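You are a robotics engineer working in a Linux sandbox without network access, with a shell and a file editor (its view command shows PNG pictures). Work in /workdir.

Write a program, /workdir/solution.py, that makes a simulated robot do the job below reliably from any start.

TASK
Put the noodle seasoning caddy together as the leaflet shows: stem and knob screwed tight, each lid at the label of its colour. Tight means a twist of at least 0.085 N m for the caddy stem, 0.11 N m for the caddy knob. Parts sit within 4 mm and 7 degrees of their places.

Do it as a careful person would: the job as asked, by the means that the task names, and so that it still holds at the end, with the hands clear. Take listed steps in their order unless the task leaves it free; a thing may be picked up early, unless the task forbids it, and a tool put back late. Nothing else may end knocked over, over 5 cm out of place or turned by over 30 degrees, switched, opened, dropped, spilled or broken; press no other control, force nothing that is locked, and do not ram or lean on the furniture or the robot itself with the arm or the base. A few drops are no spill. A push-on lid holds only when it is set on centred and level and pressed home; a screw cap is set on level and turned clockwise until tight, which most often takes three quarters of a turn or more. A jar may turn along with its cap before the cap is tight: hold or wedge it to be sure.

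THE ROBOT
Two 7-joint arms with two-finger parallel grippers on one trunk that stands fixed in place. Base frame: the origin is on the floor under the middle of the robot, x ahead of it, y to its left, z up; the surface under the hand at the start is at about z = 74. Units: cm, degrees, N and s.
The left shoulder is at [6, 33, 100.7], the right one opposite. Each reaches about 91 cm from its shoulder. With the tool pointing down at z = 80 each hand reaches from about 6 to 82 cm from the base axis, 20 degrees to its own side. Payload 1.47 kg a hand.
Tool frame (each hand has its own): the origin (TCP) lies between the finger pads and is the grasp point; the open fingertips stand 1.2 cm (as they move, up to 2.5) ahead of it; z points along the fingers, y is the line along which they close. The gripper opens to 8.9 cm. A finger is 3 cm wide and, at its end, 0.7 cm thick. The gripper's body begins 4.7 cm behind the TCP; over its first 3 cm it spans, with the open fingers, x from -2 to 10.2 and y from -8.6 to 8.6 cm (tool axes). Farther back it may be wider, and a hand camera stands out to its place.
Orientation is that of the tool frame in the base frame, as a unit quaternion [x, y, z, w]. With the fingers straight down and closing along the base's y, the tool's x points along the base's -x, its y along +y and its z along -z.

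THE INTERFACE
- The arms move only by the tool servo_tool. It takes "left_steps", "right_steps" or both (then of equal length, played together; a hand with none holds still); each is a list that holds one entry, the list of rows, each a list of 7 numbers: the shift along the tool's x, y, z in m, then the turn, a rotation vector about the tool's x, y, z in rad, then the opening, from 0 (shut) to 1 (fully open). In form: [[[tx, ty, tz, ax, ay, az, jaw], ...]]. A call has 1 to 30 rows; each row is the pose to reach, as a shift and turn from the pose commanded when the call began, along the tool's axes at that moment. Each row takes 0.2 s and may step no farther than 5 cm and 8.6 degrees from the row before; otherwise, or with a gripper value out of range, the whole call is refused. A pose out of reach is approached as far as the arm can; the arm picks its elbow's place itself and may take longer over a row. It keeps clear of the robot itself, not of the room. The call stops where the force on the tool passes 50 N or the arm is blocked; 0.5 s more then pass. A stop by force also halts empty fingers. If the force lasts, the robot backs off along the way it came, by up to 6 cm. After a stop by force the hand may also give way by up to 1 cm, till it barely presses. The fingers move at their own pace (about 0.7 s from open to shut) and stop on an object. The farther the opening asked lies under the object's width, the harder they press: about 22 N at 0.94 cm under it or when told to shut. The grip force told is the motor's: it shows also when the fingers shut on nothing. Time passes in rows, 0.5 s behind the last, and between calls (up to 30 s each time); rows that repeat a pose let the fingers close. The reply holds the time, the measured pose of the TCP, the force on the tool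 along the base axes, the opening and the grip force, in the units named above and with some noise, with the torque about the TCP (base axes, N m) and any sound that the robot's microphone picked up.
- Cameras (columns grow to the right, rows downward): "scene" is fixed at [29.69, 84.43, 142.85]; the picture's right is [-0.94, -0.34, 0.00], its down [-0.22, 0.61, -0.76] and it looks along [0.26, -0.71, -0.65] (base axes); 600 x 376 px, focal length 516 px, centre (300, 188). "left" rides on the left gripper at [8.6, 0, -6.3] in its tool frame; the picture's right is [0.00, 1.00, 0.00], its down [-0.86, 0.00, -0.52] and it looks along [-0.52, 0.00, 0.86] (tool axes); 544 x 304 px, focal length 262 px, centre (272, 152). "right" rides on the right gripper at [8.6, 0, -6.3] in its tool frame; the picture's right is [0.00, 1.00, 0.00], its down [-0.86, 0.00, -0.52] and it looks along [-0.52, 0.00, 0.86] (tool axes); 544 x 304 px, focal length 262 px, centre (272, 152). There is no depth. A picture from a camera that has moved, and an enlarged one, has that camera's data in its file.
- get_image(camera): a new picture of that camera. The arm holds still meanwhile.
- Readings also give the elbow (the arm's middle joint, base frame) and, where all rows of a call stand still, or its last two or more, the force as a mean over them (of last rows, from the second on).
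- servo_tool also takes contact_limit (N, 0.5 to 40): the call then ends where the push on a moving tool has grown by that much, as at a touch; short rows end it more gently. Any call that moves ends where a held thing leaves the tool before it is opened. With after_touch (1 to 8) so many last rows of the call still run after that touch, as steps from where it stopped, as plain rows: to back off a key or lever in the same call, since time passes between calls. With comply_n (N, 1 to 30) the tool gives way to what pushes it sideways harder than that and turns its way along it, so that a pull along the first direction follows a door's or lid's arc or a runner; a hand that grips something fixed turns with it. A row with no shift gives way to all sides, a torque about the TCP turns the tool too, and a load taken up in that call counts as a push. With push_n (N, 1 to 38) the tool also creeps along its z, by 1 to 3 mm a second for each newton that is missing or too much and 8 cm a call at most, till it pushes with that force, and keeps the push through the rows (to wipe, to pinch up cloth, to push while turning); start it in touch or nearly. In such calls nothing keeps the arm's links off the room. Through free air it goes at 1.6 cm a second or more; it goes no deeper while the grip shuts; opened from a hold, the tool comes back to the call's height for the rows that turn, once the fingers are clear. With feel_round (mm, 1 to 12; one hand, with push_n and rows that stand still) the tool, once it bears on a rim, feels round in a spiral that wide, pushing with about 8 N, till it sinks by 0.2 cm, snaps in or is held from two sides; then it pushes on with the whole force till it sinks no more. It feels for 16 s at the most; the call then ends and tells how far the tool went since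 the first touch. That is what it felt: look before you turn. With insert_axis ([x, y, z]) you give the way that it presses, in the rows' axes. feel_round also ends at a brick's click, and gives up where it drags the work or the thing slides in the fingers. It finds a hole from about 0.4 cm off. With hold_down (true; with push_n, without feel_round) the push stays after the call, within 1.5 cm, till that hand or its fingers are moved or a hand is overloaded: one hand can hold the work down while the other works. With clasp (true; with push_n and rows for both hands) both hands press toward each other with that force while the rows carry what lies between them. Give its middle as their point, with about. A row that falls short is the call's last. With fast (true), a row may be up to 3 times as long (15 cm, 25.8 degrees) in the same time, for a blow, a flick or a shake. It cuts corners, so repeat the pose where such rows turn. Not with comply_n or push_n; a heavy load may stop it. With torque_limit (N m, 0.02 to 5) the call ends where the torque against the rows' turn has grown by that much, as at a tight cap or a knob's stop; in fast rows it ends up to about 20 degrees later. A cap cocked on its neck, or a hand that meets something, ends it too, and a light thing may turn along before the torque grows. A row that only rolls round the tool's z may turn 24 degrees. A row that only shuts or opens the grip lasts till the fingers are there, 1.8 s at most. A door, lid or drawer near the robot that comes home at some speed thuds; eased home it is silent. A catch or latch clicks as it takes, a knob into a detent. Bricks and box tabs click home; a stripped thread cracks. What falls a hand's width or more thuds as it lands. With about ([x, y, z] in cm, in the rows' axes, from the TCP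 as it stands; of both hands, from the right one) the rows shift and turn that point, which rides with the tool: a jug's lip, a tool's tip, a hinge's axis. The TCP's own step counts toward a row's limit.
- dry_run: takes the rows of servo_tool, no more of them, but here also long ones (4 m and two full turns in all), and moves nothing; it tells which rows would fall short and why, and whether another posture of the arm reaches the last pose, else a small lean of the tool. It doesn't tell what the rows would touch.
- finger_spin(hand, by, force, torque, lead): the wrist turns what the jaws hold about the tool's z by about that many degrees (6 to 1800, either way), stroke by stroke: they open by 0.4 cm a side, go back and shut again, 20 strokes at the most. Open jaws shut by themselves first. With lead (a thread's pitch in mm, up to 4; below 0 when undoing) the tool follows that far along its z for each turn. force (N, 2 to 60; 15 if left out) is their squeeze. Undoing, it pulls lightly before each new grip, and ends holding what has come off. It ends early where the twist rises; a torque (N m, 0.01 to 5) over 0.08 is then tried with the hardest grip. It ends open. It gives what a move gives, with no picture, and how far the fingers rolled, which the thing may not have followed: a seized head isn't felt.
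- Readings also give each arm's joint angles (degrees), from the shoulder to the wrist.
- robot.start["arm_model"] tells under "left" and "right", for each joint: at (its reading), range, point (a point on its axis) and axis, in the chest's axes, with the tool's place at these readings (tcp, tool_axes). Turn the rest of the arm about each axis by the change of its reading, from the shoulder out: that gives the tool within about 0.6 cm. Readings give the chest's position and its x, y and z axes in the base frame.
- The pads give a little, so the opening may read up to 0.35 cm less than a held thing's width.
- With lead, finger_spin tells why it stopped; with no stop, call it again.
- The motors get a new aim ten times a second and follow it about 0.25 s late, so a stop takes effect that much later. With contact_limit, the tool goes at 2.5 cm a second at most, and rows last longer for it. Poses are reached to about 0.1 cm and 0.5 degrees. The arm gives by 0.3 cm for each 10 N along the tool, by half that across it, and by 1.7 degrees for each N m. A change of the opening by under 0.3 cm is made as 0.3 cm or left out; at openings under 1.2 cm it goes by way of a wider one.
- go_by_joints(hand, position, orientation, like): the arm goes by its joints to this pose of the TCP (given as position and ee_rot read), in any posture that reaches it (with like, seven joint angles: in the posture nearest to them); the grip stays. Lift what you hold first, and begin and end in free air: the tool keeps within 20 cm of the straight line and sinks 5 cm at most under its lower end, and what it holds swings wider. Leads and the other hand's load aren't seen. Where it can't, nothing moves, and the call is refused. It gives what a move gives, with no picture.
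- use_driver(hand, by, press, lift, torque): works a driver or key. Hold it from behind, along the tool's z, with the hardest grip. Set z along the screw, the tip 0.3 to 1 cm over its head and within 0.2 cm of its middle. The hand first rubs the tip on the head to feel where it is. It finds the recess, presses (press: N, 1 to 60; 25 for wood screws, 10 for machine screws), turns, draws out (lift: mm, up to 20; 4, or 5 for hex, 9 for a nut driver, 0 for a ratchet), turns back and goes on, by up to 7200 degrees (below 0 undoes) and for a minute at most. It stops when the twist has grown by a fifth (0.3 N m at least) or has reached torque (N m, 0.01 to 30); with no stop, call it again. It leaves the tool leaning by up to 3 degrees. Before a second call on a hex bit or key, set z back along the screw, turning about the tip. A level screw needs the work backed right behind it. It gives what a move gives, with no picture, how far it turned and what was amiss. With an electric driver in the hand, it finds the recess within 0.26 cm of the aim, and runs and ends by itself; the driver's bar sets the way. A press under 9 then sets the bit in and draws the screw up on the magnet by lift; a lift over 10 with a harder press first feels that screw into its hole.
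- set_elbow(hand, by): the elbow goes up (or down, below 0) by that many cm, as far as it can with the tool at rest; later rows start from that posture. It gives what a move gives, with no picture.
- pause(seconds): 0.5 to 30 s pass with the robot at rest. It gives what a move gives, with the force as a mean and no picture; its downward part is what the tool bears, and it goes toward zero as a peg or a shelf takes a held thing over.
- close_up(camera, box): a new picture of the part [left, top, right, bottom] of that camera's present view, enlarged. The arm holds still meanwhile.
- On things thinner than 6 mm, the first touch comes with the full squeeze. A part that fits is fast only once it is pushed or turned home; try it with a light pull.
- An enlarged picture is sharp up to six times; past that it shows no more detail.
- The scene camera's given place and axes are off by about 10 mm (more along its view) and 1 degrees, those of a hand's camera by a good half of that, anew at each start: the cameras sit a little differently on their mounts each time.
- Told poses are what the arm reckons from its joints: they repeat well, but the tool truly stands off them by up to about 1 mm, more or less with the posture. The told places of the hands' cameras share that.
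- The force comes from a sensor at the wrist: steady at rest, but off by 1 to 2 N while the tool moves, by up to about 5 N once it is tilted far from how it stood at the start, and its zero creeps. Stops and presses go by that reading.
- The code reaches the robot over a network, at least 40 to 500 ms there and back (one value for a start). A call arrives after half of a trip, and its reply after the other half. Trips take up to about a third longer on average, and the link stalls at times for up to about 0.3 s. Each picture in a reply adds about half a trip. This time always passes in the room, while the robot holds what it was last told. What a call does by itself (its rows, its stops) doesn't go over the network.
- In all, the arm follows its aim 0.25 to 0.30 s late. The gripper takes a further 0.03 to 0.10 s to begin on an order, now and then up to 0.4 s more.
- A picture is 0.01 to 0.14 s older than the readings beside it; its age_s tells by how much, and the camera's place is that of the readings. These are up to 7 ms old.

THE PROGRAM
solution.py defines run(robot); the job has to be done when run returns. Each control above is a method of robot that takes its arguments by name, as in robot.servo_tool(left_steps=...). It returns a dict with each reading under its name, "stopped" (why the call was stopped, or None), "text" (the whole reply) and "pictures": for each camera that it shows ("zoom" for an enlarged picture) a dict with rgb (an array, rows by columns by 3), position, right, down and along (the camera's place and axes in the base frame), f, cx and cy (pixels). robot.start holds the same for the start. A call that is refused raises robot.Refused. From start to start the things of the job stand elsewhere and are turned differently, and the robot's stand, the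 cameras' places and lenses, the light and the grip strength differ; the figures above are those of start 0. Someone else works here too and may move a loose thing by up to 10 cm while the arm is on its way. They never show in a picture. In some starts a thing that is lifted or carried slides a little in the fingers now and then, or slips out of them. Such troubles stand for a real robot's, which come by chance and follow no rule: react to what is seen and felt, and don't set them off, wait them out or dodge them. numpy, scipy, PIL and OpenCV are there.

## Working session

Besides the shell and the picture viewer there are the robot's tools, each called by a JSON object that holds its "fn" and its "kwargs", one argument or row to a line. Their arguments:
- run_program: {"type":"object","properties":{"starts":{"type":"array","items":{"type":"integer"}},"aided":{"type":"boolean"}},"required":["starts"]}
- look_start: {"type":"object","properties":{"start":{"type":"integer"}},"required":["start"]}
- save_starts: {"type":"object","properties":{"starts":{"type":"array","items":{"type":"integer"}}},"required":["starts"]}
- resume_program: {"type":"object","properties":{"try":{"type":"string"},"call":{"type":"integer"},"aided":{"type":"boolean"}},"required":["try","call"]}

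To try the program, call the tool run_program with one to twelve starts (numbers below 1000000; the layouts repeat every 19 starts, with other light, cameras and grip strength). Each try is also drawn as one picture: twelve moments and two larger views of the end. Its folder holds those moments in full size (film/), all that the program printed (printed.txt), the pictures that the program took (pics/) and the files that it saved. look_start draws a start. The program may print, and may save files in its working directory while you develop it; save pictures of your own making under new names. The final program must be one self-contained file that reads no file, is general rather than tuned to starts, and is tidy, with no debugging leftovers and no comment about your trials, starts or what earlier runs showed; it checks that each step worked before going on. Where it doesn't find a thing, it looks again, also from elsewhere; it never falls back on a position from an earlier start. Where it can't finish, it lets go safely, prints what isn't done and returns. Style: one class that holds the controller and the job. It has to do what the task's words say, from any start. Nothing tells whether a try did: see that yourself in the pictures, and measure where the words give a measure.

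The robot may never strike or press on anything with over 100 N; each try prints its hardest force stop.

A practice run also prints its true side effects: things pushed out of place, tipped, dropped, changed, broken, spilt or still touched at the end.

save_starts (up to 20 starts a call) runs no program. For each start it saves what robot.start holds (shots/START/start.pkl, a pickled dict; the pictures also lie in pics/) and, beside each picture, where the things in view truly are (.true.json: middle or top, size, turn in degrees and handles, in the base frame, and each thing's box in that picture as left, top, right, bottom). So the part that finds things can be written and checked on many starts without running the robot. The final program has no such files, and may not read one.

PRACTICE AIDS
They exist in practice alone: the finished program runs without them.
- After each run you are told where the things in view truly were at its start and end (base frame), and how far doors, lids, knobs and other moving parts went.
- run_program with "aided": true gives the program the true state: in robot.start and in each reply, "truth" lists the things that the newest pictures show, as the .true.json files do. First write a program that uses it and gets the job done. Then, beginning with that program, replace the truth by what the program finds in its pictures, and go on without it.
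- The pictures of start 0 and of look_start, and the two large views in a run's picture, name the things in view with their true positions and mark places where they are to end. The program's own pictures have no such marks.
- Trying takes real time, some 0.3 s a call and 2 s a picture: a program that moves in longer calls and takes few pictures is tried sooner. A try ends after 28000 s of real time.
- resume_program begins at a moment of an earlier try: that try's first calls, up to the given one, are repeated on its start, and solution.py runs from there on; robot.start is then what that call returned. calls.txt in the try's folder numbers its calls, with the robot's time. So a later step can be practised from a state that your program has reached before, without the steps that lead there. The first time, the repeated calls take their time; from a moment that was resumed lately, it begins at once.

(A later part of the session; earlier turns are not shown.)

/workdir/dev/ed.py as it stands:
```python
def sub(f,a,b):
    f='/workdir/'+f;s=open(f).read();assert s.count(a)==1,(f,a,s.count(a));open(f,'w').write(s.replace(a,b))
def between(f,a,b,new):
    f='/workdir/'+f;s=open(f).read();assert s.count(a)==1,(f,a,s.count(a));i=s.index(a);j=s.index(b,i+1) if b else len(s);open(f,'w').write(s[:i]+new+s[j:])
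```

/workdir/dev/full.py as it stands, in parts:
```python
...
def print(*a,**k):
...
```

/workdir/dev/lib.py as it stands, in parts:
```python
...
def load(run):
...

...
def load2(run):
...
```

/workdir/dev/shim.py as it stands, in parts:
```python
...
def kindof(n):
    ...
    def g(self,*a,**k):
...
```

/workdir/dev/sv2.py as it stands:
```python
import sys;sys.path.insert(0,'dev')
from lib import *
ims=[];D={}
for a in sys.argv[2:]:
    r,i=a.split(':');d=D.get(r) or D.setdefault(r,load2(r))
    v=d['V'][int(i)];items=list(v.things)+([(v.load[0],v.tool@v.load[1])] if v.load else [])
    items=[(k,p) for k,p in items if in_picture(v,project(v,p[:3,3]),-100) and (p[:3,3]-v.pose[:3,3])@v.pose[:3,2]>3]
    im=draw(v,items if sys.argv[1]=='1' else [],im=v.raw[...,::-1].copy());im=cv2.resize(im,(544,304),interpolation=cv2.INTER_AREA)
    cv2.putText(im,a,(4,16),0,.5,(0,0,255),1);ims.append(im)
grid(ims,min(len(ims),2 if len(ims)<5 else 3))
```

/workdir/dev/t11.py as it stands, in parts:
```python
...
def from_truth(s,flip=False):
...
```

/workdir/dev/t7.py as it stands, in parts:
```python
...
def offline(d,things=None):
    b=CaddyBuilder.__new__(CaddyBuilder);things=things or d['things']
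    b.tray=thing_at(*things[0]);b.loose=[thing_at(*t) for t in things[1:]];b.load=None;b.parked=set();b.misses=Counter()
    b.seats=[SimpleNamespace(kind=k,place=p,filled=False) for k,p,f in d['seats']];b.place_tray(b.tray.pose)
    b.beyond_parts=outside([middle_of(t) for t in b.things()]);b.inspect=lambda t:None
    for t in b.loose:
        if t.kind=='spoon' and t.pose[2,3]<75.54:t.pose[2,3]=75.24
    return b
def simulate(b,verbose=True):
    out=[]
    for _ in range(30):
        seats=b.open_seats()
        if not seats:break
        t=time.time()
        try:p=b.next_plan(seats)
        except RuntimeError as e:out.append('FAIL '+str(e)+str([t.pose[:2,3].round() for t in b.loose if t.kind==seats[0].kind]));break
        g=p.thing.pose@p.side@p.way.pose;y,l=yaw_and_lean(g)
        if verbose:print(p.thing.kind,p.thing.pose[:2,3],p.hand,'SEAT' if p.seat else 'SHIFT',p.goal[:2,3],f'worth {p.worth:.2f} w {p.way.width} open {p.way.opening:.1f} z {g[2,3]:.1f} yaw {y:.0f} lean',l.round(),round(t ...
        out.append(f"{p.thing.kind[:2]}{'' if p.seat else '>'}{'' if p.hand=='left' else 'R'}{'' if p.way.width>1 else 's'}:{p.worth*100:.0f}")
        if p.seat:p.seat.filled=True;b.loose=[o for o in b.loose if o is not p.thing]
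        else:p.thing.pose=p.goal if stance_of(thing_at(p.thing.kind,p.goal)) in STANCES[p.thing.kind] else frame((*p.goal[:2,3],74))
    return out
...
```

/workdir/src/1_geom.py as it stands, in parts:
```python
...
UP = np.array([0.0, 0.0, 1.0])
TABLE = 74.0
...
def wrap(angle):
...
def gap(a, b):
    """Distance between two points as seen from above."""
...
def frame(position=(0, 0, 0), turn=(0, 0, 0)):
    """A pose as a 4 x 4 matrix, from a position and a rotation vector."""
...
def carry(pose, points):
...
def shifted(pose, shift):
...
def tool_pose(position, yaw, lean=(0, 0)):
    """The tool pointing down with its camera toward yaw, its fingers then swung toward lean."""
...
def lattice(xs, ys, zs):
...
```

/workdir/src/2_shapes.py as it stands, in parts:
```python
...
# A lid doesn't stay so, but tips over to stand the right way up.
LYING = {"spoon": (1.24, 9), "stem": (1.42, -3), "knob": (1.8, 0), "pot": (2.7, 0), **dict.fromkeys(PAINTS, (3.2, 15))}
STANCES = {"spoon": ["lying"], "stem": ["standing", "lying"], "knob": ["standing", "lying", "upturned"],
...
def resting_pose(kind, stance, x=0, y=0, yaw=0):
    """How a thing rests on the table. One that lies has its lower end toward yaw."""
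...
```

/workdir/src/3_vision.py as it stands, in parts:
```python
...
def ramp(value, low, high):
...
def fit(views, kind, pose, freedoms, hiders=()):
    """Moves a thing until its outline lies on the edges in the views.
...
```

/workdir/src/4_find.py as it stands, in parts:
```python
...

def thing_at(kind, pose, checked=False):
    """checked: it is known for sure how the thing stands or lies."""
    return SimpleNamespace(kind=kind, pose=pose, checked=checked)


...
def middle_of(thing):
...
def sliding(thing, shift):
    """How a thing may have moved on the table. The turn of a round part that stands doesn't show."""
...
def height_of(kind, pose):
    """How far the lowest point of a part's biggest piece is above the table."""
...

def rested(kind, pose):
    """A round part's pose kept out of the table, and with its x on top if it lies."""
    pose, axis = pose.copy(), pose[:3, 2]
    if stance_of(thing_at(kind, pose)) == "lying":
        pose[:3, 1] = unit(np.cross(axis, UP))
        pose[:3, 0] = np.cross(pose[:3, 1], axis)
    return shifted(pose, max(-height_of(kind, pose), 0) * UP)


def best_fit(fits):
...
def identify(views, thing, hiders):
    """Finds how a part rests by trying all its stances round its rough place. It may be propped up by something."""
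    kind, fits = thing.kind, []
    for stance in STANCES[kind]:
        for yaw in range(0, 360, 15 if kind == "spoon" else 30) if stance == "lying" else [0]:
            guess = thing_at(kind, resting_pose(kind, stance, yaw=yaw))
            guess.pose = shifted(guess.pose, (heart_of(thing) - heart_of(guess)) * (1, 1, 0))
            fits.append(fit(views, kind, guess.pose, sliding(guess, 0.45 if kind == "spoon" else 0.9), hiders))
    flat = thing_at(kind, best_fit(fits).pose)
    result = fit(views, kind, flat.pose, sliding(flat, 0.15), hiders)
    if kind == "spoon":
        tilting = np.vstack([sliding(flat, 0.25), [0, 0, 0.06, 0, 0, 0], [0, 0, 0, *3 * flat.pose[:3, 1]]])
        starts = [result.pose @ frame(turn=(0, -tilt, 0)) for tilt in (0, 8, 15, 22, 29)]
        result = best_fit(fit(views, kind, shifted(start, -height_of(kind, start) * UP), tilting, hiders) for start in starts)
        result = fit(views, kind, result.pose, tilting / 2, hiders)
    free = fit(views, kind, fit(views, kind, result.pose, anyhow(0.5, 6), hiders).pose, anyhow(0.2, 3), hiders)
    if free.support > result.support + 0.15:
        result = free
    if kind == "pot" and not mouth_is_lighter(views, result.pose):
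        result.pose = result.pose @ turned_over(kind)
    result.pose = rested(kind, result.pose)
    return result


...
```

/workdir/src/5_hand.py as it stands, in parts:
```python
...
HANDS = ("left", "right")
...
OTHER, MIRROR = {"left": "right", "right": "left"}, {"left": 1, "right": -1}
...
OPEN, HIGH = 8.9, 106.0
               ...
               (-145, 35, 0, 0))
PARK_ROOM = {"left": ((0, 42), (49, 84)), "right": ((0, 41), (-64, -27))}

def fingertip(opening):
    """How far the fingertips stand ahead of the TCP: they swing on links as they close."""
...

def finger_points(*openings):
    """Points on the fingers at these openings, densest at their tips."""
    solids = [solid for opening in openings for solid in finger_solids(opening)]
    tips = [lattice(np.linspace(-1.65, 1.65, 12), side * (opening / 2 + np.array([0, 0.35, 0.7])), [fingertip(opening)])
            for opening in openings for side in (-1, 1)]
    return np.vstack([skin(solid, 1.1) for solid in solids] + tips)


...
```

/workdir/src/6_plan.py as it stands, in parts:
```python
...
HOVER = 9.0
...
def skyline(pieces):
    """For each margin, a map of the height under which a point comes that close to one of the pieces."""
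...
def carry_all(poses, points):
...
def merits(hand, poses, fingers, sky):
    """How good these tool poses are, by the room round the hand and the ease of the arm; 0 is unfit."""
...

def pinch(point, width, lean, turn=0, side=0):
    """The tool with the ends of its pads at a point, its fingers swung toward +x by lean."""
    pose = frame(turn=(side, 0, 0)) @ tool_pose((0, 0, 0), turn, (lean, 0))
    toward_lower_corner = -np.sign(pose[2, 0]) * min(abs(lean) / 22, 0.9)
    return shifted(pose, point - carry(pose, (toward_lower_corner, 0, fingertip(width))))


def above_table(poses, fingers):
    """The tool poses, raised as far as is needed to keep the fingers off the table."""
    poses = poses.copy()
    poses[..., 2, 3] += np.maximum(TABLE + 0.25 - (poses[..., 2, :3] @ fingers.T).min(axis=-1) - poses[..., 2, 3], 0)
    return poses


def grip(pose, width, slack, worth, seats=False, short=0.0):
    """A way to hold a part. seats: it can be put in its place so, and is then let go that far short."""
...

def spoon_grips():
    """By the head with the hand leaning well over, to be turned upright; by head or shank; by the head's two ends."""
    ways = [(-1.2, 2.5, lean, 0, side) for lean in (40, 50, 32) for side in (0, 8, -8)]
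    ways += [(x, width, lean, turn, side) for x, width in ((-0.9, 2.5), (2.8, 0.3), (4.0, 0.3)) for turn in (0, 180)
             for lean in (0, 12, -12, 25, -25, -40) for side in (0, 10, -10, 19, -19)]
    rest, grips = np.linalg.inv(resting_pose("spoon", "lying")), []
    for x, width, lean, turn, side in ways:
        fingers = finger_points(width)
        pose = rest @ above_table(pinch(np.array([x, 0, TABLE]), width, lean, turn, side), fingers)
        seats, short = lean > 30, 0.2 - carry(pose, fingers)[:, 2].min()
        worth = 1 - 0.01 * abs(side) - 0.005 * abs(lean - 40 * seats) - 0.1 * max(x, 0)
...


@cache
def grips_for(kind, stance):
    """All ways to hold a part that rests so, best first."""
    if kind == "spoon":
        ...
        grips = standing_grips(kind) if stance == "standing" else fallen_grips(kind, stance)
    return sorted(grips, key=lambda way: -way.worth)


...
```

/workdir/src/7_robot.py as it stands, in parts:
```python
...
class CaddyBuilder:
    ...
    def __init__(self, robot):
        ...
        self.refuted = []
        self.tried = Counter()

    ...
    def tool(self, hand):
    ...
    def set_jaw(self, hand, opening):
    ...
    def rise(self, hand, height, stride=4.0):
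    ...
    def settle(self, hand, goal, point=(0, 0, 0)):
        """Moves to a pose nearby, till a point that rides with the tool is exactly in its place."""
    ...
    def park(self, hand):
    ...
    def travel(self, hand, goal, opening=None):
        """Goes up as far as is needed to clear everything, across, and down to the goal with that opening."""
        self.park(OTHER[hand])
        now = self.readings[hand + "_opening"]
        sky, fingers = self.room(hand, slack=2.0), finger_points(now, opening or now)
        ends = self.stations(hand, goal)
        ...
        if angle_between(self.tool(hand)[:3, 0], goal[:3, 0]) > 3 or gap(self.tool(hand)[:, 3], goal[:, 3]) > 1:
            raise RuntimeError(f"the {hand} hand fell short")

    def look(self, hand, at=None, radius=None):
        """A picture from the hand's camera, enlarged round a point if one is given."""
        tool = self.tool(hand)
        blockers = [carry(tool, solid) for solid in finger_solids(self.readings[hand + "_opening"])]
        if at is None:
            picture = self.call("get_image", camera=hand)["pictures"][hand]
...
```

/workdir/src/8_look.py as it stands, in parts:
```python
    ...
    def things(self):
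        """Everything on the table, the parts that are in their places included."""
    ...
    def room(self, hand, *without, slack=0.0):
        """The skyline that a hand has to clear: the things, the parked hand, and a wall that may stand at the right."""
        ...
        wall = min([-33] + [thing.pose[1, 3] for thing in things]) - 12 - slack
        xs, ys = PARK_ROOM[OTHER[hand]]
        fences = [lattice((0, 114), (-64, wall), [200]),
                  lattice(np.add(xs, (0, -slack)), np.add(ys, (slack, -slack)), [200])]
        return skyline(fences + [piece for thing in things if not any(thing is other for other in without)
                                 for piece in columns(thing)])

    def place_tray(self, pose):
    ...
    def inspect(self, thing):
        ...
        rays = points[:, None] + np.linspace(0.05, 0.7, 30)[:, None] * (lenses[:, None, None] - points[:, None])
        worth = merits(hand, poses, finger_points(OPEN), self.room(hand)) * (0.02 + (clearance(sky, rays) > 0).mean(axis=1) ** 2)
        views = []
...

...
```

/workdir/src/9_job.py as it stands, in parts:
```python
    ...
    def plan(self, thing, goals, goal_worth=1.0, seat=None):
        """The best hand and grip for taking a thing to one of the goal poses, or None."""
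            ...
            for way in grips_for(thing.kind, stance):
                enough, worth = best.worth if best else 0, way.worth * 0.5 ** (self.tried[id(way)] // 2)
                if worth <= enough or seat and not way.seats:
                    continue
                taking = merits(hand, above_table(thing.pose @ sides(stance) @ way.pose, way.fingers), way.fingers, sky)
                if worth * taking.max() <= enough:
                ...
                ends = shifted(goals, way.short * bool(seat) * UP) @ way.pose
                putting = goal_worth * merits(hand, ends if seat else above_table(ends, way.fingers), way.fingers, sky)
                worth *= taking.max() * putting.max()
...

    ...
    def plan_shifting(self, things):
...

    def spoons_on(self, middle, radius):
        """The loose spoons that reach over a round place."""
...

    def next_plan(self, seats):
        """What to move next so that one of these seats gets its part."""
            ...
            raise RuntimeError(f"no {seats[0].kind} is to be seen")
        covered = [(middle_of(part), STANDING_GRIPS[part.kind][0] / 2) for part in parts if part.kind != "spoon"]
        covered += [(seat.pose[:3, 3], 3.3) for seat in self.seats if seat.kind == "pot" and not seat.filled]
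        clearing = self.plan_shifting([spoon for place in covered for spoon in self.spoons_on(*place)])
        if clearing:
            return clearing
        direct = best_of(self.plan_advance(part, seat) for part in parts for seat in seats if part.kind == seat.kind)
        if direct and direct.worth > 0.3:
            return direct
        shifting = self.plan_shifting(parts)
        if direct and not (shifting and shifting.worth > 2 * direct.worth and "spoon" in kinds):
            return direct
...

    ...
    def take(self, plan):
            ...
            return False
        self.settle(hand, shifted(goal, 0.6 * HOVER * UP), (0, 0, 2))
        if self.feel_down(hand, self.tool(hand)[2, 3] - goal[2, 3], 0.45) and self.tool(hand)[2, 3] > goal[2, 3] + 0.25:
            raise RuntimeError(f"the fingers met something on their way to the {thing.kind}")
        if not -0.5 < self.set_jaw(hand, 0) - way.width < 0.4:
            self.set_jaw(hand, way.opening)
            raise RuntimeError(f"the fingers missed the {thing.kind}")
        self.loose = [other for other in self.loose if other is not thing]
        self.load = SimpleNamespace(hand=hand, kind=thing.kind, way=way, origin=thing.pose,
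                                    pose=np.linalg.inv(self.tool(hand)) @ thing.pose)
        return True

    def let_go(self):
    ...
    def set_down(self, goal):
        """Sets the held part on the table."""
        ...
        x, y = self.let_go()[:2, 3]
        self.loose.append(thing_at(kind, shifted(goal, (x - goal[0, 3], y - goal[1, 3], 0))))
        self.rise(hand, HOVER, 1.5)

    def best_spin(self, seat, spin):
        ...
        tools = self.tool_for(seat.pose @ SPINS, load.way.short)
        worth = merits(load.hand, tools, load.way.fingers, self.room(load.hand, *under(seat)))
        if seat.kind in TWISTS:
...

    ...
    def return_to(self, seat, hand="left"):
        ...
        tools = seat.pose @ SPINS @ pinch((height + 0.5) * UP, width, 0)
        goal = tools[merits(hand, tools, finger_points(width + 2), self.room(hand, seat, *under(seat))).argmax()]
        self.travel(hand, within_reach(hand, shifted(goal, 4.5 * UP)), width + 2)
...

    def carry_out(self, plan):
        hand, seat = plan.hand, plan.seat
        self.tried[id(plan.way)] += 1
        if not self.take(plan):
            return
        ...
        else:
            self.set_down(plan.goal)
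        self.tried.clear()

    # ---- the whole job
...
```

```bash
cd /workdir; python - <<'E'
import sys;sys.path.insert(0,'dev')
from ed import *
sub('src/2_shapes.py','"spoon": (1.24, 9)','"spoon": (1.24, 8)')
between('src/4_find.py','        result = best_fit(fit(views, kind, shifted(start','    free = fit(','''        propped = best_fit(fit(views, kind, shifted(start, -height_of(kind, start) * UP), tilting, hiders) for start in starts)
        propped = fit(views, kind, propped.pose, tilting / 2, hiders)
        if abs(propped.pose[2, 2] - result.pose[2, 2]) > 0.08 or propped.support > result.support + 0.1:
            result = propped
''')
sub('src/5_hand.py','''PARK_ROOM = {"left": ((0, 42), (49, 84)), "right": ((0, 41), (-64, -27))}''',
'''PARKED_ARMS = {"left": ((0, 20), (17, 20), (42, 49), (42, 84), (0, 84)), "right": ((0, -22), (41, -27), (41, -64), (0, -64))}''')
sub('src/5_hand.py','def finger_points(*openings):','@cache\ndef finger_points(*openings):')
between('src/8_look.py','        xs, ys = PARK_ROOM','        return skyline(','''        arm = np.array([(x, y, 200.0) for x, y in PARKED_ARMS[OTHER[hand]]])
        fences = [lattice((0, 114), (-64, wall), [200]), arm - slack * np.array([1, MIRROR[hand], 0])]
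''')
sub('src/6_plan.py','toward_lower_corner = -np.sign(pose[2, 0]) * min(abs(lean) / 22, 0.9)','toward_lower_corner = np.clip(-pose[2, 0] / 0.38, -0.9, 0.9)')
between('src/6_plan.py','def spoon_grips():','@cache\ndef grips_for','''def spoon_grip(along, height, width, slack, lean, turn, side, seats=False):
    """A grip across a spoon's head or shank, worth the less the less far the pads reach past its axis."""
    pose = above_table(pinch(np.array([along, 0, TABLE + height]), width, lean, turn, side), finger_points(width + slack, width))
    pose = np.linalg.inv(resting_pose("spoon", "lying")) @ pose
    x, _, z = carry(np.linalg.inv(pose), np.outer(np.linspace(*(0.3, 1.4) if width > 1 else (-5, -1.1), 15), UP)).T
    purchase = np.max(fingertip(width) - z, where=abs(x) < 1.4, initial=0)
    skew = abs(wrap(2 * turn)) / 2
    worth = ramp(purchase, 0.25, 0.75) * (1 - 0.008 * abs(side) - 0.004 * abs(lean - 40 * seats) - 0.012 * skew)
    return grip(pose, width, slack, worth * (1 if width > 1 else 0.75), seats, 0.2 - carry(pose, finger_points(width))[:, 2].min())


def spoon_grips():
    """With the hand leaning well over, to be turned upright; all manner of grips to move it; by the head's two ends."""
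    grips = [spoon_grip(-1.2, 0, 2.5, slack, lean, 0, side, True)
             for lean in (40, 50, 32) for side in (0, 8, -8) for slack in (1.8, 0.9)]
    for spread in np.random.default_rng(0).uniform(-1, 1, (500, 6)):
        along, height, lean, skew, side, turn = spread * np.r_[abs(spread[:5]) ** 0.5, 1] * (1, 0.7, 45, 25, 30, 1)
        slack = 1.8 if abs(skew) > 12 else 0.9
        grips += [spoon_grip(middle + along, max(height, 0) * (width > 1), width, slack, lean, skew + 180 * (turn > 0), side)
                  for middle, width, slack in ((-0.9, 2.5, slack), (-0.9, 2.5, 1.8), (3.5, 0.3, slack), (3.5, 0.3, 1.8))]
    rest = np.linalg.inv(resting_pose("spoon", "lying"))
    return grips + [
        grip(rest @ frame((-0.56, 0, TABLE + 1.42), (side, 0, 0)) @ tool_pose((0, aside, fingertip(2.8)), turn),
             2.8, 1.6, 0.7 - 0.004 * abs(side) - 0.1 * abs(aside))
        for turn in (90, -90) for side in (0, 12, -12, 24, -24, 34, -34) for aside in (0, 0.7, -0.7)]


''')
sub('src/6_plan.py','''def pinch(point''','''def repeats(poses, earlier):
    """For each tool pose, how many of the earlier ones are much like it, as seen from above."""
    marks = np.array([(0, 0, 0), (8, 0, -8)])
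    return sum(np.linalg.norm((carry_all(poses, marks) - carry(pose, marks))[..., :2], axis=-1).max(axis=1) < 3.5
               for pose in earlier)


def pinch(point''')
sub('src/7_robot.py','self.tried = Counter()','self.tried = {hand: [] for hand in HANDS}')
sub('src/7_robot.py','''        self.park(OTHER[hand])
        now =''','''        self.park(OTHER[hand])
        self.tried[hand].append(goal)
        now =''')
sub('src/7_robot.py','''hand fell short")
''','''hand fell short")
        self.tried[hand].pop()

    def rate(self, hand, poses, fingers, sky):
        """The merits of tool poses, halved for each time that much the same has been tried before."""
        return merits(hand, poses, fingers, sky) * 0.5 ** repeats(poses, self.tried[hand])
''')
sub('src/8_look.py','worth = merits(hand, poses, finger_points(OPEN)','worth = self.rate(hand, poses, finger_points(OPEN)')
sub('src/9_job.py','way.worth * 0.5 ** (self.tried[id(way)] // 2)','way.worth')
sub('src/9_job.py','taking = merits(','taking = self.rate(')
sub('src/9_job.py','goal_worth * merits(','goal_worth * self.rate(')
sub('src/9_job.py','worth = merits(load.hand, tools','worth = self.rate(load.hand, tools')
sub('src/9_job.py','goal = tools[merits(','goal = tools[self.rate(')
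sub('src/9_job.py','''        self.tried[id(plan.way)] += 1
''','')
sub('src/9_job.py','''            self.set_down(plan.goal)
        self.tried.clear()
''','''            self.set_down(plan.goal)
''')
sub('src/9_job.py','''        self.settle(hand, shifted(goal, 0.6 * HOVER * UP), (0, 0, 2))
''','''        self.tried[hand].append(goal)
        self.settle(hand, shifted(goal, 0.6 * HOVER * UP), (0, 0, 2))
''')
sub('src/9_job.py','''        if not -0.5 < self.set_jaw(hand, 0) - way.width < 0.4:
            self.set_jaw(hand, way.opening)
            raise RuntimeError(f"the fingers missed the {thing.kind}")
        self.loose = [other for other in self.loose if other is not thing]
        self.load = SimpleNamespace(hand=hand, kind=thing.kind, way=way, origin=thing.pose,
                                    pose=np.linalg.inv(self.tool(hand)) @ thing.pose)
        return True
''','''        held = -0.5 < self.set_jaw(hand, 0) - way.width < (0.4 if plan.seat else 0.7)
        pose = np.linalg.inv(self.tool(hand)) @ thing.pose
        if held and way.width < 1:
            self.rise(hand, HOVER, 1.0)
            held = fit([self.look(hand, middle_of(thing), 6)], thing.kind, thing.pose, sliding(thing, 0.3)).support < 0.6
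        if not held:
            self.set_jaw(hand, way.opening)
            raise RuntimeError(f"the fingers missed the {thing.kind}")
        self.loose = [other for other in self.loose if other is not thing]
        self.load = SimpleNamespace(hand=hand, kind=thing.kind, way=way, origin=thing.pose, pose=pose)
        return True
''')
sub('dev/t7.py','b.misses=Counter()','b.tried={h:[] for h in HANDS}')
sub('dev/t7.py','''    b.seats=[SimpleNamespace(kind=k,place=p,filled=False) for k,p,f in d['seats']];b.place_tray(b.tray.pose)
''','''    b.seats=[]
    for k,p,f in d['seats']:
        below=[s for s in b.seats if gap(s.place[:,3],p[:,3])<1]
        b.seats.append(SimpleNamespace(kind=k,place=p,filled=False,done=False,base=below[-1] if below else None))
    b.place_tray(b.tray.pose)
''')
sub('dev/t7.py','p.seat.filled=True;','p.seat.filled=p.seat.done=True;')
sub('dev/t7.py',"'' if p.way.width>1 else 's'}","{.3:'s',2.8:'e'}.get(p.way.width,'')}".replace("{.3","dict([(.3").replace(":'s',2.8:'e'}",",'s'),(2.8,'e')])"))
E
nproc; cat > dev/t25.py <<'E'
import sys;sys.path.insert(0,'dev')
from t7 import *
t=time.time();G=grips_for('spoon','lying');print(time.time()-t,len(G),[(w,sum(g.width==w and g.worth>.3 for g in G),sum(g.width==w and g.worth>.0 for g in G)) for w in (.3,2.5,2.8)],[round(g.worth,2) for g in G if g.seats])
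E
python dev/t25.py; seq 0 18 | OMP_NUM_THREADS=1 xargs -P 4 -n 1 python dev/t11.py | sort -n
```

```text
2
0.2590456008911133 2060 [(0.3, np.int64(62), np.int64(239)), (2.5, np.int64(547), np.int64(706)), (2.8, 42, 42)] [np.float64(0.97), np.float64(0.82), np.float64(0.82), np.float64(0.67), np.float64(0.55), np.float64(0.5), np.float64(0.5), np.float64(0.4), np.float64(0.34), np.float64(0.34), np.float64(0.33), np.float64(0.33), np.float64(0.19), np.float64(0.19), np.float64(0.15), np.float64(0.15), np.float64(0.01), np.float64(0.01)]
0 16 st:100 kn:100 po:79 po:79 po:78 po:53 re:99 bl:99 ye:93 gr:82 spR:65 sp>:93 sp>:96 sp>:98 sp>:98 sp>:98 sp>:98 sp>:98 sp>:98 sp>:98 sp>:98 sp>:98 sp>:98 sp>:98 sp>:98 sp>:98 sp>:98 sp>:98 sp>:98 sp>:98 76
1 16 st:100 kn:100 po:79 po:79 po:72 po:62 grR:93 bl:93 ye:92 re:88 sp>R:87 sp:87 sp>R:37 sp:74 sp>e:32 spR:90 sp>Re:27 sp:86 27
2 16 st:100 kn:93 po:79 po:79 po:78 po:53 bl:93 reR:93 ye:91 gr:91 spR:93 spR:41 sp>:75 sp:67 sp>Re:44 sp>:98 sp>:99 sp>:99 sp>:99 sp>:99 sp>:99 sp>:99 sp>:99 sp>:99 sp>:99 sp>:99 sp>:99 sp>:99 sp>:99 sp>:99 27
3 16 st:100 kn:94 po:79 po:79 po:79 po:54 sp>e:44 gr:95 bl:93 reR:93 ye:92 sp:52 sp:50 sp:39 sp>R:96 sp:39 13
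4 16 stR:100 kn:100 po:79 po:79 po:78 po:54 bl:100 gr:99 ye:93 re:83 sp:80 sp:55 sp:75 sp>s:48 sp:92 11
5 16 st:100 kn:92 po:79 po:79 po:79 po:36 bl:97 grR:92 ye:87 re:74 sp:95 sp:34 sp>:92 spR:34 sp>Re:59 sp:74 16
6 17 stR:95 kn:100 poR:78 po:79 po:78 po:58 bl:100 gr:99 reR:97 ye:95 spR:80 sp>Re:69 spR:52 sp>Re:55 spR:82 FAIL no grip reaches the spoon[array([ 80., -23.])] 23
7 16 stR:100 kn:100 po:79 po:79 po:79 po:52 sp>R:55 gr:99 reR:93 ye:93 blR:87 spR:69 spR:37 sp>:95 sp>:98 sp>:98 sp>:98 sp>:98 sp>:98 sp>:98 sp>:98 sp>:98 sp>:98 sp>:98 sp>:98 sp>:98 sp>:98 sp>:98 sp>:98 sp>:98 65
8 16 st:100 kn:100 po:79 po:79 po:73 po:59 gr:96 ye:88 bl:85 re:85 sp>:90 sp>:96 sp>:99 spR:73 sp>R:78 sp:70 sp>Re:58 sp:36 FAIL no grip reaches the spoon[array([60., 11.])] 50
9 16 st:100 kn:96 po:79 po:79 po:73 po:60 gr:100 bl:91 reR:89 yeR:80 sp:95 sp:39 sp>e:64 sp:88 sp>Rs:34 sp>:97 spR:67 21
10 16 st:100 kn:93 po:79 po:79 po:76 po:57 bl:99 ye:93 grR:92 re:81 sp:79 sp:69 sp>Re:65 spR:64 sp>Re:12 sp:34 21
11 16 st:100 kn:100 po:79 po:79 po:68 po:65 gr:100 bl:99 ye:85 re:59 sp:77 sp>s:64 sp:44 spR:92 sp>R:34 sp:94 18
12 16 st>:93 st:100 kn:100 po:79 po:79 po:71 po:63 bl:98 grR:94 ye:93 re:88 sp:91 sp>:94 sp:69 spR:79 sp>e:55 spR:68 16
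13 16 st:100 kn:100 po:79 po:79 po:69 po:63 bl:99 re:94 gr:93 ye:80 spR:66 sp:35 sp>:90 sp>:96 sp>:96 spR:95 sp>R:70 sp>:96 sp>:96 sp:82 24
14 16 st:100 kn:100 poR:79 po:79 po:79 po:47 gr:99 re:99 ye:93 blR:86 sp:62 sp>Rs:52 sp>R:90 sp:45 sp>R:75 spR:61 sp>Re:48 sp:92 33
15 16 st>R:77 st:100 kn:100 po:79 po:79 po:69 po:69 sp>:45 bl:100 re:94 ye:93 gr:92 sp:82 spR:74 sp>:92 sp>:96 sp>:93 sp>:96 sp>:93 sp>:96 sp>:93 sp>:96 sp>:93 sp>:96 sp>:93 sp>:96 sp>:93 sp>:96 sp>:93 sp>:96 50
16 16 stR:100 kn:95 po:79 po:79 po:77 po:57 bl:98 re:94 ye:93 gr:82 spR:35 sp>:97 spR:45 sp>Re:61 spR:77 sp>Re:46 sp:76 22
17 15 st:100 kn:100 po:79 po:78 po:70 po:64 bl:100 re:93 ye:93 gr:92 sp:31 sp>s:41 sp:86 sp>R:16 sp:90 15
18 16 stR:100 kn:99 po:79 po:79 po:78 po:54 gr:99 ye:93 reR:93 blR:86 sp:61 sp>:94 sp:88 sp>Re:60 sp>R:98 sp:81 10
```

```bash
cd /workdir; python - <<'E'
import sys;sys.path.insert(0,'dev')
from ed import *
between('src/6_plan.py','def spoon_grip(along','def spoon_grips','''def spoon_grip(along, height, width, slack, lean, turn, side, seats=False):
    """A grip across a spoon's head or shank, worth the less the less far the pads reach past its axis."""
    pose = above_table(pinch(np.array([along, 0, TABLE + height]), width, lean, turn, side), finger_points(width + slack, width))
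    pose = np.linalg.inv(resting_pose("spoon", "lying")) @ pose
    x, _, z = carry(np.linalg.inv(pose), np.outer(np.linspace(*(0.3, 1.7) if width > 1 else (-5, -1.1), 15), UP)).T
    purchase = np.max(fingertip(width) - z, where=abs(x) < 1.5, initial=0)
    skew = abs(wrap(2 * turn)) / 2
    worth = ramp(purchase, 0.2, 0.6) * (1 - 0.008 * abs(side) - 0.004 * abs(lean - 40 * seats) - 0.012 * skew)
    if seats:print(lean,side,slack,round(purchase,2),round(worth,2))
    return grip(pose, width, slack, worth * (1 if width > 1 else 0.75), seats, 0.2 - carry(pose, finger_points(width))[:, 2].min())


''')
E
python dev/t25.py | cut -c1-200; grep -h "PLAN spoon.*SEAT" runs/01[56]*/log.txt | sed 's/.*open//' | awk '{print $1,$3}' | sort | uniq -c
```

```text
40 0 1.8 0.88 1.0
40 0 0.9 0.88 1.0
40 8 1.8 0.65 0.94
40 8 0.9 0.65 0.94
40 -8 1.8 0.65 0.94
40 -8 0.9 0.65 0.94
50 0 1.8 0.79 0.96
50 0 0.9 0.79 0.96
50 8 1.8 0.59 0.87
50 8 0.9 0.6 0.89
50 -8 1.8 0.59 0.87
50 -8 0.9 0.6 0.89
32 0 1.8 0.96 0.97
32 0 0.9 0.96 0.97
32 8 1.8 0.72 0.9
32 8 0.9 0.71 0.9
32 -8 1.8 0.72 0.9
32 -8 0.9 0.71 0.9
0.28102660179138184 2060 [(0.3, np.int64(126), np.int64(349)), (2.5, np.int64(656), np.int64(784)), (2.8, 42, 42)] [np.float64(1.0), np.float64(0.97), np.float64(0.96), np.float64(0.94), np.float64(0.
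      1 3.4 77.3
      1 3.4 77.4
      1 3.4 77.5
      1 4.3 75.7
      1 4.3 76.8
      6 4.3 76.9
      6 4.3 77.0
      4 4.3 77.1
     17 4.3 77.2
      2 4.3 77.3
      1 4.3 77.4
      6 4.3 77.5
      1 4.3 77.6
```

```bash
cd /workdir; python - <<'E'
import sys;sys.path.insert(0,'dev')
from ed import *
sub('src/6_plan.py','    if seats:print(lean,side,slack,round(purchase,2),round(worth,2))\n','')
sub('src/6_plan.py','    return sorted(grips, key=lambda way: -way.worth)','    return sorted((way for way in grips if way.worth > 0.1), key=lambda way: -way.worth)')
sub('src/4_find.py','''def thing_at(kind, pose, checked=False):
    """checked: it is known for sure how the thing stands or lies."""
    return SimpleNamespace(kind=kind, pose=pose, checked=checked)''','''def thing_at(kind, pose, moved=False):
    """checked: it is known for sure how the thing stands or lies. moved: the robot has set it down there."""
    return SimpleNamespace(kind=kind, pose=pose, checked=False, moved=moved)''')
sub('src/9_job.py','(x - goal[0, 3], y - goal[1, 3], 0))))','(x - goal[0, 3], y - goal[1, 3], 0)), moved=True))')
sub('src/9_job.py','if direct and direct.worth > 0.3:','if direct and direct.worth > 0.3 or direct and direct.thing.moved and direct.worth > 0.1:')
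sub('src/9_job.py','''        shifting = self.plan_shifting(parts)
''','''        shifting = self.plan_shifting([part for part in parts if not part.moved] or parts)
''')
sub('dev/t7.py','        else:p.thing.pose=','        else:p.thing.moved=True;p.thing.pose=')
E
cat > dev/t26.py <<'E'
import sys;sys.path.insert(0,'dev')
from t7 import *
from t11 import from_truth
for r in sys.argv[1:]:
    d=load2(r);v=[v for v in d['V'] if v.load][0];things=v.things+[(v.load[0],v.tool@v.load[1])]*0
    v=d['V'][d['V'].index(v)-1] if 0 else [u for u in d['V'] if u.clock<v.clock][-1]
    seats=[(k,p,False) for k,p,f in d['seats']];t0=time.time()
    print(r,*simulate(offline(dict(things=v.things,seats=seats)),False),round(time.time()-t0),flush=True)
E
(for s in 0 2 7 8 13 15; do echo $s; done | OMP_NUM_THREADS=1 xargs -P 2 -n 1 python dev/t11.py | sort -n); echo 016_start6 016_start10 016_start8 016_start5 | OMP_NUM_THREADS=1 xargs -P 2 -n 1 python dev/t26.py
```

```text
0 16 st:100 kn:100 po:79 po:79 po:78 po:53 re:99 bl:99 ye:93 gr:82 spR:82 sp>:86 sp:95 sp>:83 sp:89 sp>Re:32 sp:94 9
2 16 st:100 kn:93 po:79 po:79 po:78 po:53 bl:93 reR:93 ye:91 gr:91 spR:97 spR:50 sp>:67 sp:88 sp>Re:34 sp:77 8
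7 16 stR:100 kn:100 po:79 po:79 po:79 po:52 sp>R:45 gr:99 reR:93 ye:93 blR:87 sp:73 spR:52 sp>:77 sp:92 sp>s:57 sp:91 15
8 16 st:100 kn:100 po:79 po:79 po:73 po:59 gr:96 ye:88 bl:85 re:85 sp>:73 sp:87 sp>:68 sp:88 sp>Re:49 sp:88 FAIL no grip reaches the spoon[array([60., 11.])] 19
13 16 st:100 kn:100 po:79 po:79 po:69 po:63 bl:99 re:94 gr:93 ye:80 spR:66 sp:64 sp>:81 sp:93 sp>R:67 sp:88 8
15 16 st>R:77 st:100 kn:100 po:79 po:79 po:69 po:69 sp>:37 bl:100 re:94 ye:93 gr:92 sp:82 spR:84 sp:72 sp>R:76 sp:94 8
016_start10 st:100 kn:93 po:79 po:79 po:75 po:57 grR:99 bl:98 ye:89 re:80 sp:81 sp:78 sp>Re:54 sp:88 FAIL no grip reaches the spoon[array([ 47., -13.])] 9
016_start8 st:100 kn:100 po:79 FAIL no pot is to be seen[] 0
016_start6 stR:96 kn:100 poR:78 po:79 po:78 po:58 gr:100 bl:99 ye:94 reR:79 spR:92 sp>R:70 sp:92 sp>R:67 sp:95 sp>Re:16 sp:94 12
016_start5 st:100 kn:92 po:79 po:79 po:79 po:28 grR:99 bl:95 ye:86 re:74 sp:79 sp>:77 sp:88 sp>Rs:52 sp:86 sp>R:42 sp:87 16
```

```bash
cd /workdir; cat > dev/t27.py <<'E'
import sys;sys.path.insert(0,'dev')
from t7 import *
import t7
run,x,y=sys.argv[1],*map(float,sys.argv[2:4])
d=load2(run);v=[v for v in d['V'] if v.load][0];v=[u for u in d['V'] if u.clock<v.clock][-1]
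b=offline(dict(things=v.things,seats=[(k,p,False) for k,p,f in d['seats']]))
th=min((t for t in b.loose if t.kind=='spoon'),key=lambda t:gap(t.pose[:,3],(x,y)))
b.loose=[t for t in b.loose if t.kind in('block','leaflet') or t.kind=='spoon' and gap(t.pose[:,3],th.pose[:,3])<float(sys.argv[4])]
for t in b.loose:print(t.kind,t.pose[:3,3],t.pose[:3,0] if t.kind!='spoon' else t.pose[:3,2])
rng=np.random.default_rng(1);rest=np.linalg.inv(resting_pose("spoon","lying"))
for hand in HANDS:
  sky=b.room(hand,th)
  for name in ('head','shank','ends'):
    for slack in (.9,1.8):
      P=rng.uniform(-1,1,(3000,6))*(1,.7,45,25,36,1);G=[]
      for al,h,lean,skew,side,turn in P:
        if name=='ends':G.append(grip(rest @ frame((-0.56, 0, TABLE + 1.42), (side, lean/4, 0)) @ tool_pose((0, al*1.4, fingertip(2.8)), 90+180*(turn>0)+skew/2),2.8,slack,.7))
        else:G.append(spoon_grip((-.9 if name=='head' else 3.5)+al,max(h,0)*(name=='head'),2.5 if name=='head' else .3,slack,lean,skew*(slack>1 or .4)+180*(turn>0),side))
      poses=above_table(th.pose@np.array([g.pose for g in G]),G[0].fingers)
      m=np.concatenate([merits(hand,poses[i:i+300],G[0].fingers,sky) for i in range(0,3000,300)]);w=m*[g.worth for g in G];i=np.argsort(-w)[:2]
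      print(hand,name,slack,'n>0',(w>0).sum(),*[f'| {w[k]:.2f} m {m[k]:.2f} {P[k,:5].round(1)}' for k in i if w[k]>0])
E
python dev/t27.py 016_start10 47.5 -13.5 8 & python dev/t27.py 016_start17 80.4 -3.8 8 > v/o.txt; wait; cat v/o.txt
```

```text
leaflet [68.92 19.76 74.  ] [ 0.99 -0.16  0.  ]
block [ 52.36 -12.05  74.  ] [0.16 0.99 0.  ]
spoon [ 47.36 -13.36  75.24] [0.44 0.89 0.14]
left head 0.9 n>0 0
left head 1.8 n>0 0
left shank 0.9 n>0 0
left shank 1.8 n>0 0
left ends 0.9 n>0 138 | 0.38 m 0.70 [-1.   0.2 38.7 23.7  5.8] | 0.36 m 0.65 [-0.9  0.3 18.7 21.1  8.4]
left ends 1.8 n>0 116 | 0.53 m 0.75 [-0.9  0.1 40.9 22.5 14.7] | 0.46 m 0.66 [-0.8 -0.5 34.2 23.2 20. ]
right head 0.9 n>0 0
right head 1.8 n>0 0
right shank 0.9 n>0 0
right shank 1.8 n>0 5 | 0.02 m 0.17 [ -0.8  -0.1   8.6 -20.3  19.5] | 0.01 m 0.26 [  0.4   0.4 -43.5   0.2  -0.2]
right ends 0.9 n>0 193 | 0.41 m 0.74 [ -1.    0.6 -15.8  24.   32. ] | 0.39 m 0.72 [ -1.    0.1 -26.4  23.8  16.2]
right ends 1.8 n>0 156 | 0.47 m 0.67 [ -1.    0.6 -16.6  20.5  19.1] | 0.47 m 0.67 [-0.9  0.4 -2.2 23.9 35.8]
leaflet [85.25 28.14 74.  ] [ 1.   -0.08  0.  ]
block [69.6  -5.61 74.  ] [-0.  1.  0.]
spoon [80.48 -3.68 75.24] [ 0.88 -0.45  0.14]
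spoon [76.63 -7.27 75.24] [-0.99 -0.06  0.15]
left head 0.9 n>0 0
left head 1.8 n>0 1 | 0.14 m 0.48 [ -0.6  -0.7 -37.  -23.1  27.8]
left shank 0.9 n>0 0
left shank 1.8 n>0 0
left ends 0.9 n>0 0
left ends 1.8 n>0 0
right head 0.9 n>0 0
right head 1.8 n>0 0
right shank 0.9 n>0 0
right shank 1.8 n>0 1 | 0.06 m 0.38 [ -0.7   0.3 -20.6  19.9  -5.5]
right ends 0.9 n>0 38 | 0.37 m 0.67 [ -0.9   0.3  -7.   -7.  -35.3] | 0.33 m 0.59 [ -0.8   0.5  28.1 -21.6 -29. ]
right ends 1.8 n>0 9 | 0.39 m 0.56 [ -1.   -0.2  -0.3 -16.6 -34.7] | 0.36 m 0.52 [ -1.   -0.2 -10.5 -23.9 -35.9]
```

```bash
cd /workdir; python - <<'E'
import sys;sys.path.insert(0,'dev')
from ed import *
between('src/6_plan.py','def spoon_grips','@cache\ndef grips_for','''def end_grip(aside, slack, turn, side):
    """A grip on the two ends of a spoon's head, with one finger just over the shank."""
    pose = frame((-0.56, 0, TABLE + 1.42), (side, 0, 0)) @ tool_pose((0, aside, fingertip(2.8)), turn + 90)
    worth = 0.7 - 0.004 * abs(side) - 0.15 * abs(aside) - 0.004 * abs(wrap(2 * turn))
    return grip(np.linalg.inv(resting_pose("spoon", "lying")) @ pose, 2.8, slack, worth)


def spoon_grips():
    """With the hand leaning well over, a spoon can be turned upright. All manner of other grips can move it."""
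    grips = [cross_grip(-1.2, 0, 2.5, slack, lean, 0, side, True)
             for lean in (40, 50, 32) for side in (0, 8, -8) for slack in (1.8, 0.9)]
    for index, spread in enumerate(np.random.default_rng(0).uniform(-1, 1, (700, 5))):
        along, height, lean, skew, side = spread * abs(spread) ** 0.3 * (1.15, 0.7, 45, 24, 38)
        slack, turn = (0.9, skew / 2.5) if index % 3 == 0 else (1.8, skew)
        grips += [cross_grip(along - 0.9, max(height, 0), 2.5, slack, lean, turn + 180 * (index % 2), side),
                  cross_grip(along + 3.5, 0, 0.3, slack, lean, turn + 180 * (index % 2), side),
                  end_grip(along, slack, turn / 2 + 180 * (index % 2), side)]
    return grips


''')
sub('src/6_plan.py','def spoon_grip(along','def cross_grip(along')
sub('src/6_plan.py','TABLE + 0.25 - (poses','TABLE + 0.2 - (poses')
E
python dev/t25.py | cut -c1-120;  echo 016_start6 016_start10 016_start17 015_start3 | OMP_NUM_THREADS=1 xargs -P 2 -n 1 python dev/t26.py; grep "inspect spoon" runs/016_start8/log.txt; python dev/sv2.py 1 016_start8:38 016_start8:39 016_start8:40 016_start8:41 016_start8:42 016_start8:43
```

```text
0.22753095626831055 1286 [(0.3, np.int64(100), np.int64(170)), (2.5, np.int64(376), np.int64(416)), (2.8, np.int64(675),
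016_start6 stR:96 kn:100 poR:78 po:79 po:78 po:58 gr:100 bl:99 ye:94 reR:79 spR:92 sp>R:55 sp:95 sp>R:53 sp:92 sp>e:23 sp:98 12
016_start10 st:100 kn:93 po:79 po:79 po:75 po:57 grR:99 bl:98 ye:89 re:80 sp:81 sp:78 sp>Re:53 sp:88 sp>e:17 sp:92 12
016_start17 st:100 kn:100 po:79 po:78 FAIL no pot is to be seen[] 1
015_start3 st:100 kn:94 po:79 po:79 po:79 po:53 sp>e:27 grR:99 bl:93 reR:93 ye:91 sp:86 sp:73 sp:61 sp>R:30 sp:88 10
[200]   inspect spoon 39 lying [ 51.87 -22.81  75.24] axis [ 0.99 -0.03  0.13] 0.90 err [0.04 0.16 0.03]
[212]   inspect spoon 41 lying [65.62 -3.19 75.24] axis [-0.12  0.98  0.13] 0.86 err [0.12 0.1  0.01]
[233]   inspect spoon 43 lying [27.7  13.39 75.25] axis [-0.57  0.82  0.01] 0.85 err [-0.01  0.07  0.02]
[245]   inspect spoon 45 lying [58.13  7.   75.54] axis [-0.48 -0.86 -0.18] 0.85 err [0.01 0.   0.09]
```

View /workdir/v/a.png

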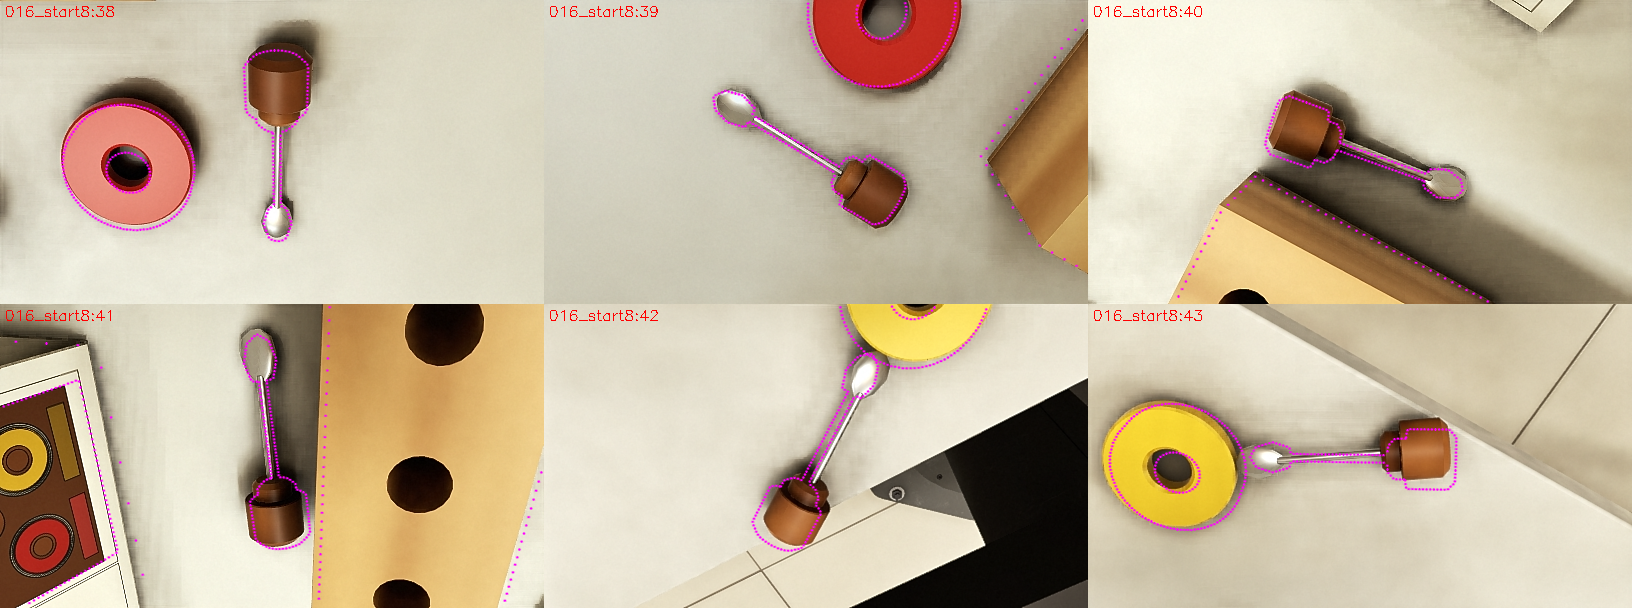

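```bash
cd /workdir; python - <<'E'
import sys;sys.path.insert(0,'dev')
from ed import *
between('src/9_job.py','    def spoons_on(','    def next_plan','')
between('src/9_job.py','        covered = [(middle_of','        if clearing:','''        clearing = self.plan_shifting([thing for thing in self.loose if is_propped(thing)])
''')
sub('src/4_find.py','def rested(kind','''def is_propped(thing):
    """Whether a spoon lies on something else than the bare table."""
    rest = resting_pose("spoon", "lying")
    return thing.kind == "spoon" and (abs(thing.pose[2, 2:] - rest[2, 2:]) > (0.08, 0.6)).any()


def rested(kind''')
sub('dev/t26.py',"    seats=","""    for t in d['truth']:
        if kindof(t['name'])=='pot' and t['centre'][2]<78 and sum(k=='pot' for k,p in v.things)<4 and all(gap(p[:,3],t['centre'])>4 for k,p in v.things):v.things.append(('pot',frame((*t['centre'][:2],74))))
    seats=""")
E
echo 016_start8 016_start17 015_start7 016_start15 | OMP_NUM_THREADS=1 xargs -P 2 -n 1 python dev/t26.py
```

```text
016_start17 st:100 kn:100 po:79 po:78 po:70 po:64 bl:100 gr:99 ye:92 re:89 sp:59 sp>s:60 sp:98 sp>R:25 sp:91 sp>R:14 sp:90 10
016_start8 sp>:63 sp>R:50 st:100 kn:100 po:79 po:79 po:73 po:59 bl:99 gr:92 ye:90 re:85 sp:77 sp:76 sp>:71 sp:88 sp>Re:43 sp:88 16
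015_start7 st:100 kn:100 po:79 po:79 po:79 poR:78 gr:100 reR:93 ye:92 blR:85 spR:71 sp>:78 sp:85 sp>Rs:57 sp:98 sp>Re:18 sp:92 16
016_start15 sp>:45 sp>R:48 st>R:77 st:100 kn:100 po:79 po:79 po:69 po:69 bl:100 gr:99 re:93 ye:89 sp:91 sp:85 spR:84 sp:82 19
```

```bash
cd /workdir; grep "inspect spoon\|PLAN spoon.*SHIFT" runs/015_start7/log.txt | head -7; grep -m1 "recognise" runs/015_start7/log.txt;  python - <<'E'
import sys;sys.path.insert(0,'dev')
from t11 import *
for s in range(19):
    d=from_truth(s);print(s,[(p[:3,3].round(1).tolist(),round(p[2,2],2)) for k,p in d['things'] if k=='spoon' and abs(p[2,2]-.14)>.03])
E
```

```text
[1155]   inspect spoon 115 lying [60.47  0.9  75.24] axis [-0.8  -0.58  0.16] 0.90 err [-0.07 -0.08 -0.04]
[1174]   inspect spoon 117 lying [65.64 14.99 75.24] axis [ 0.52 -0.84  0.15] 0.83 err [-0.03  0.05 -0.02]
[1192]   inspect spoon 119 lying [ 26.89 -14.21  75.24] axis [-0.4   0.9   0.16] 0.84 err [-0.12 -0.02 -0.05]
[1205]   inspect spoon 121 lying [74.44  6.59 75.24] axis [-0.17  0.96  0.21] 0.46 err [12.35  1.84 -0.19]
[1258] PLAN spoon lyin [65.64 14.99] left SHIFT [69. -3.] worth 0.85 w 2.5 open 4.3 z 77.1 yaw -59 lean [-7. 11.] call 496
[1320]   inspect spoon 131 lying [68.64 -3.34 75.24] axis [-0.04  0.99  0.11] 0.91 err [-0.06  0.02  0.08]
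[1403]   inspect spoon 143 lying [67.49 -5.95 75.24] axis [-0.03  1.   -0.01] 0.86 err [-0.02 -0.    0.07]
[33] recognise [0, 7] missing [] tray(49,10) leaflet(75,10) block(61,-21) red(45,-13) yellow(32,-10) green(50,-5) blue(41,-24) pot(33,5) pot(34,22) pot(47,28) pot(47,39) knob(61,37) spoon(65,15) spoon(62,1) spoon(28,-15) spoon(52,-10) stem(58,-8)
0 []
1 []
2 [([42.3, -19.6, 75.2], np.float64(0.0))]
3 [([48.3, -12.0, 75.4], np.float64(-0.09))]
4 [([36.1, -13.1, 75.2], np.float64(0.17))]
5 []
6 []
7 [([50.5, -9.6, 75.5], np.float64(-0.14))]
8 [([27.7, 13.3, 75.2], np.float64(0.0)), ([60.2, 11.3, 75.5], np.float64(-0.17))]
9 []
10 []
11 [([63.2, -6.9, 75.2], np.float64(0.0)), ([73.0, 13.4, 75.2], np.float64(0.0))]
12 [([63.7, 8.9, 75.2], np.float64(0.0)), ([70.2, 6.5, 75.2], np.float64(0.0))]
13 []
14 []
15 [([71.1, -23.3, 75.2], np.float64(0.0)), ([50.2, -10.2, 75.4], np.float64(-0.07))]
16 []
17 []
18 []
```

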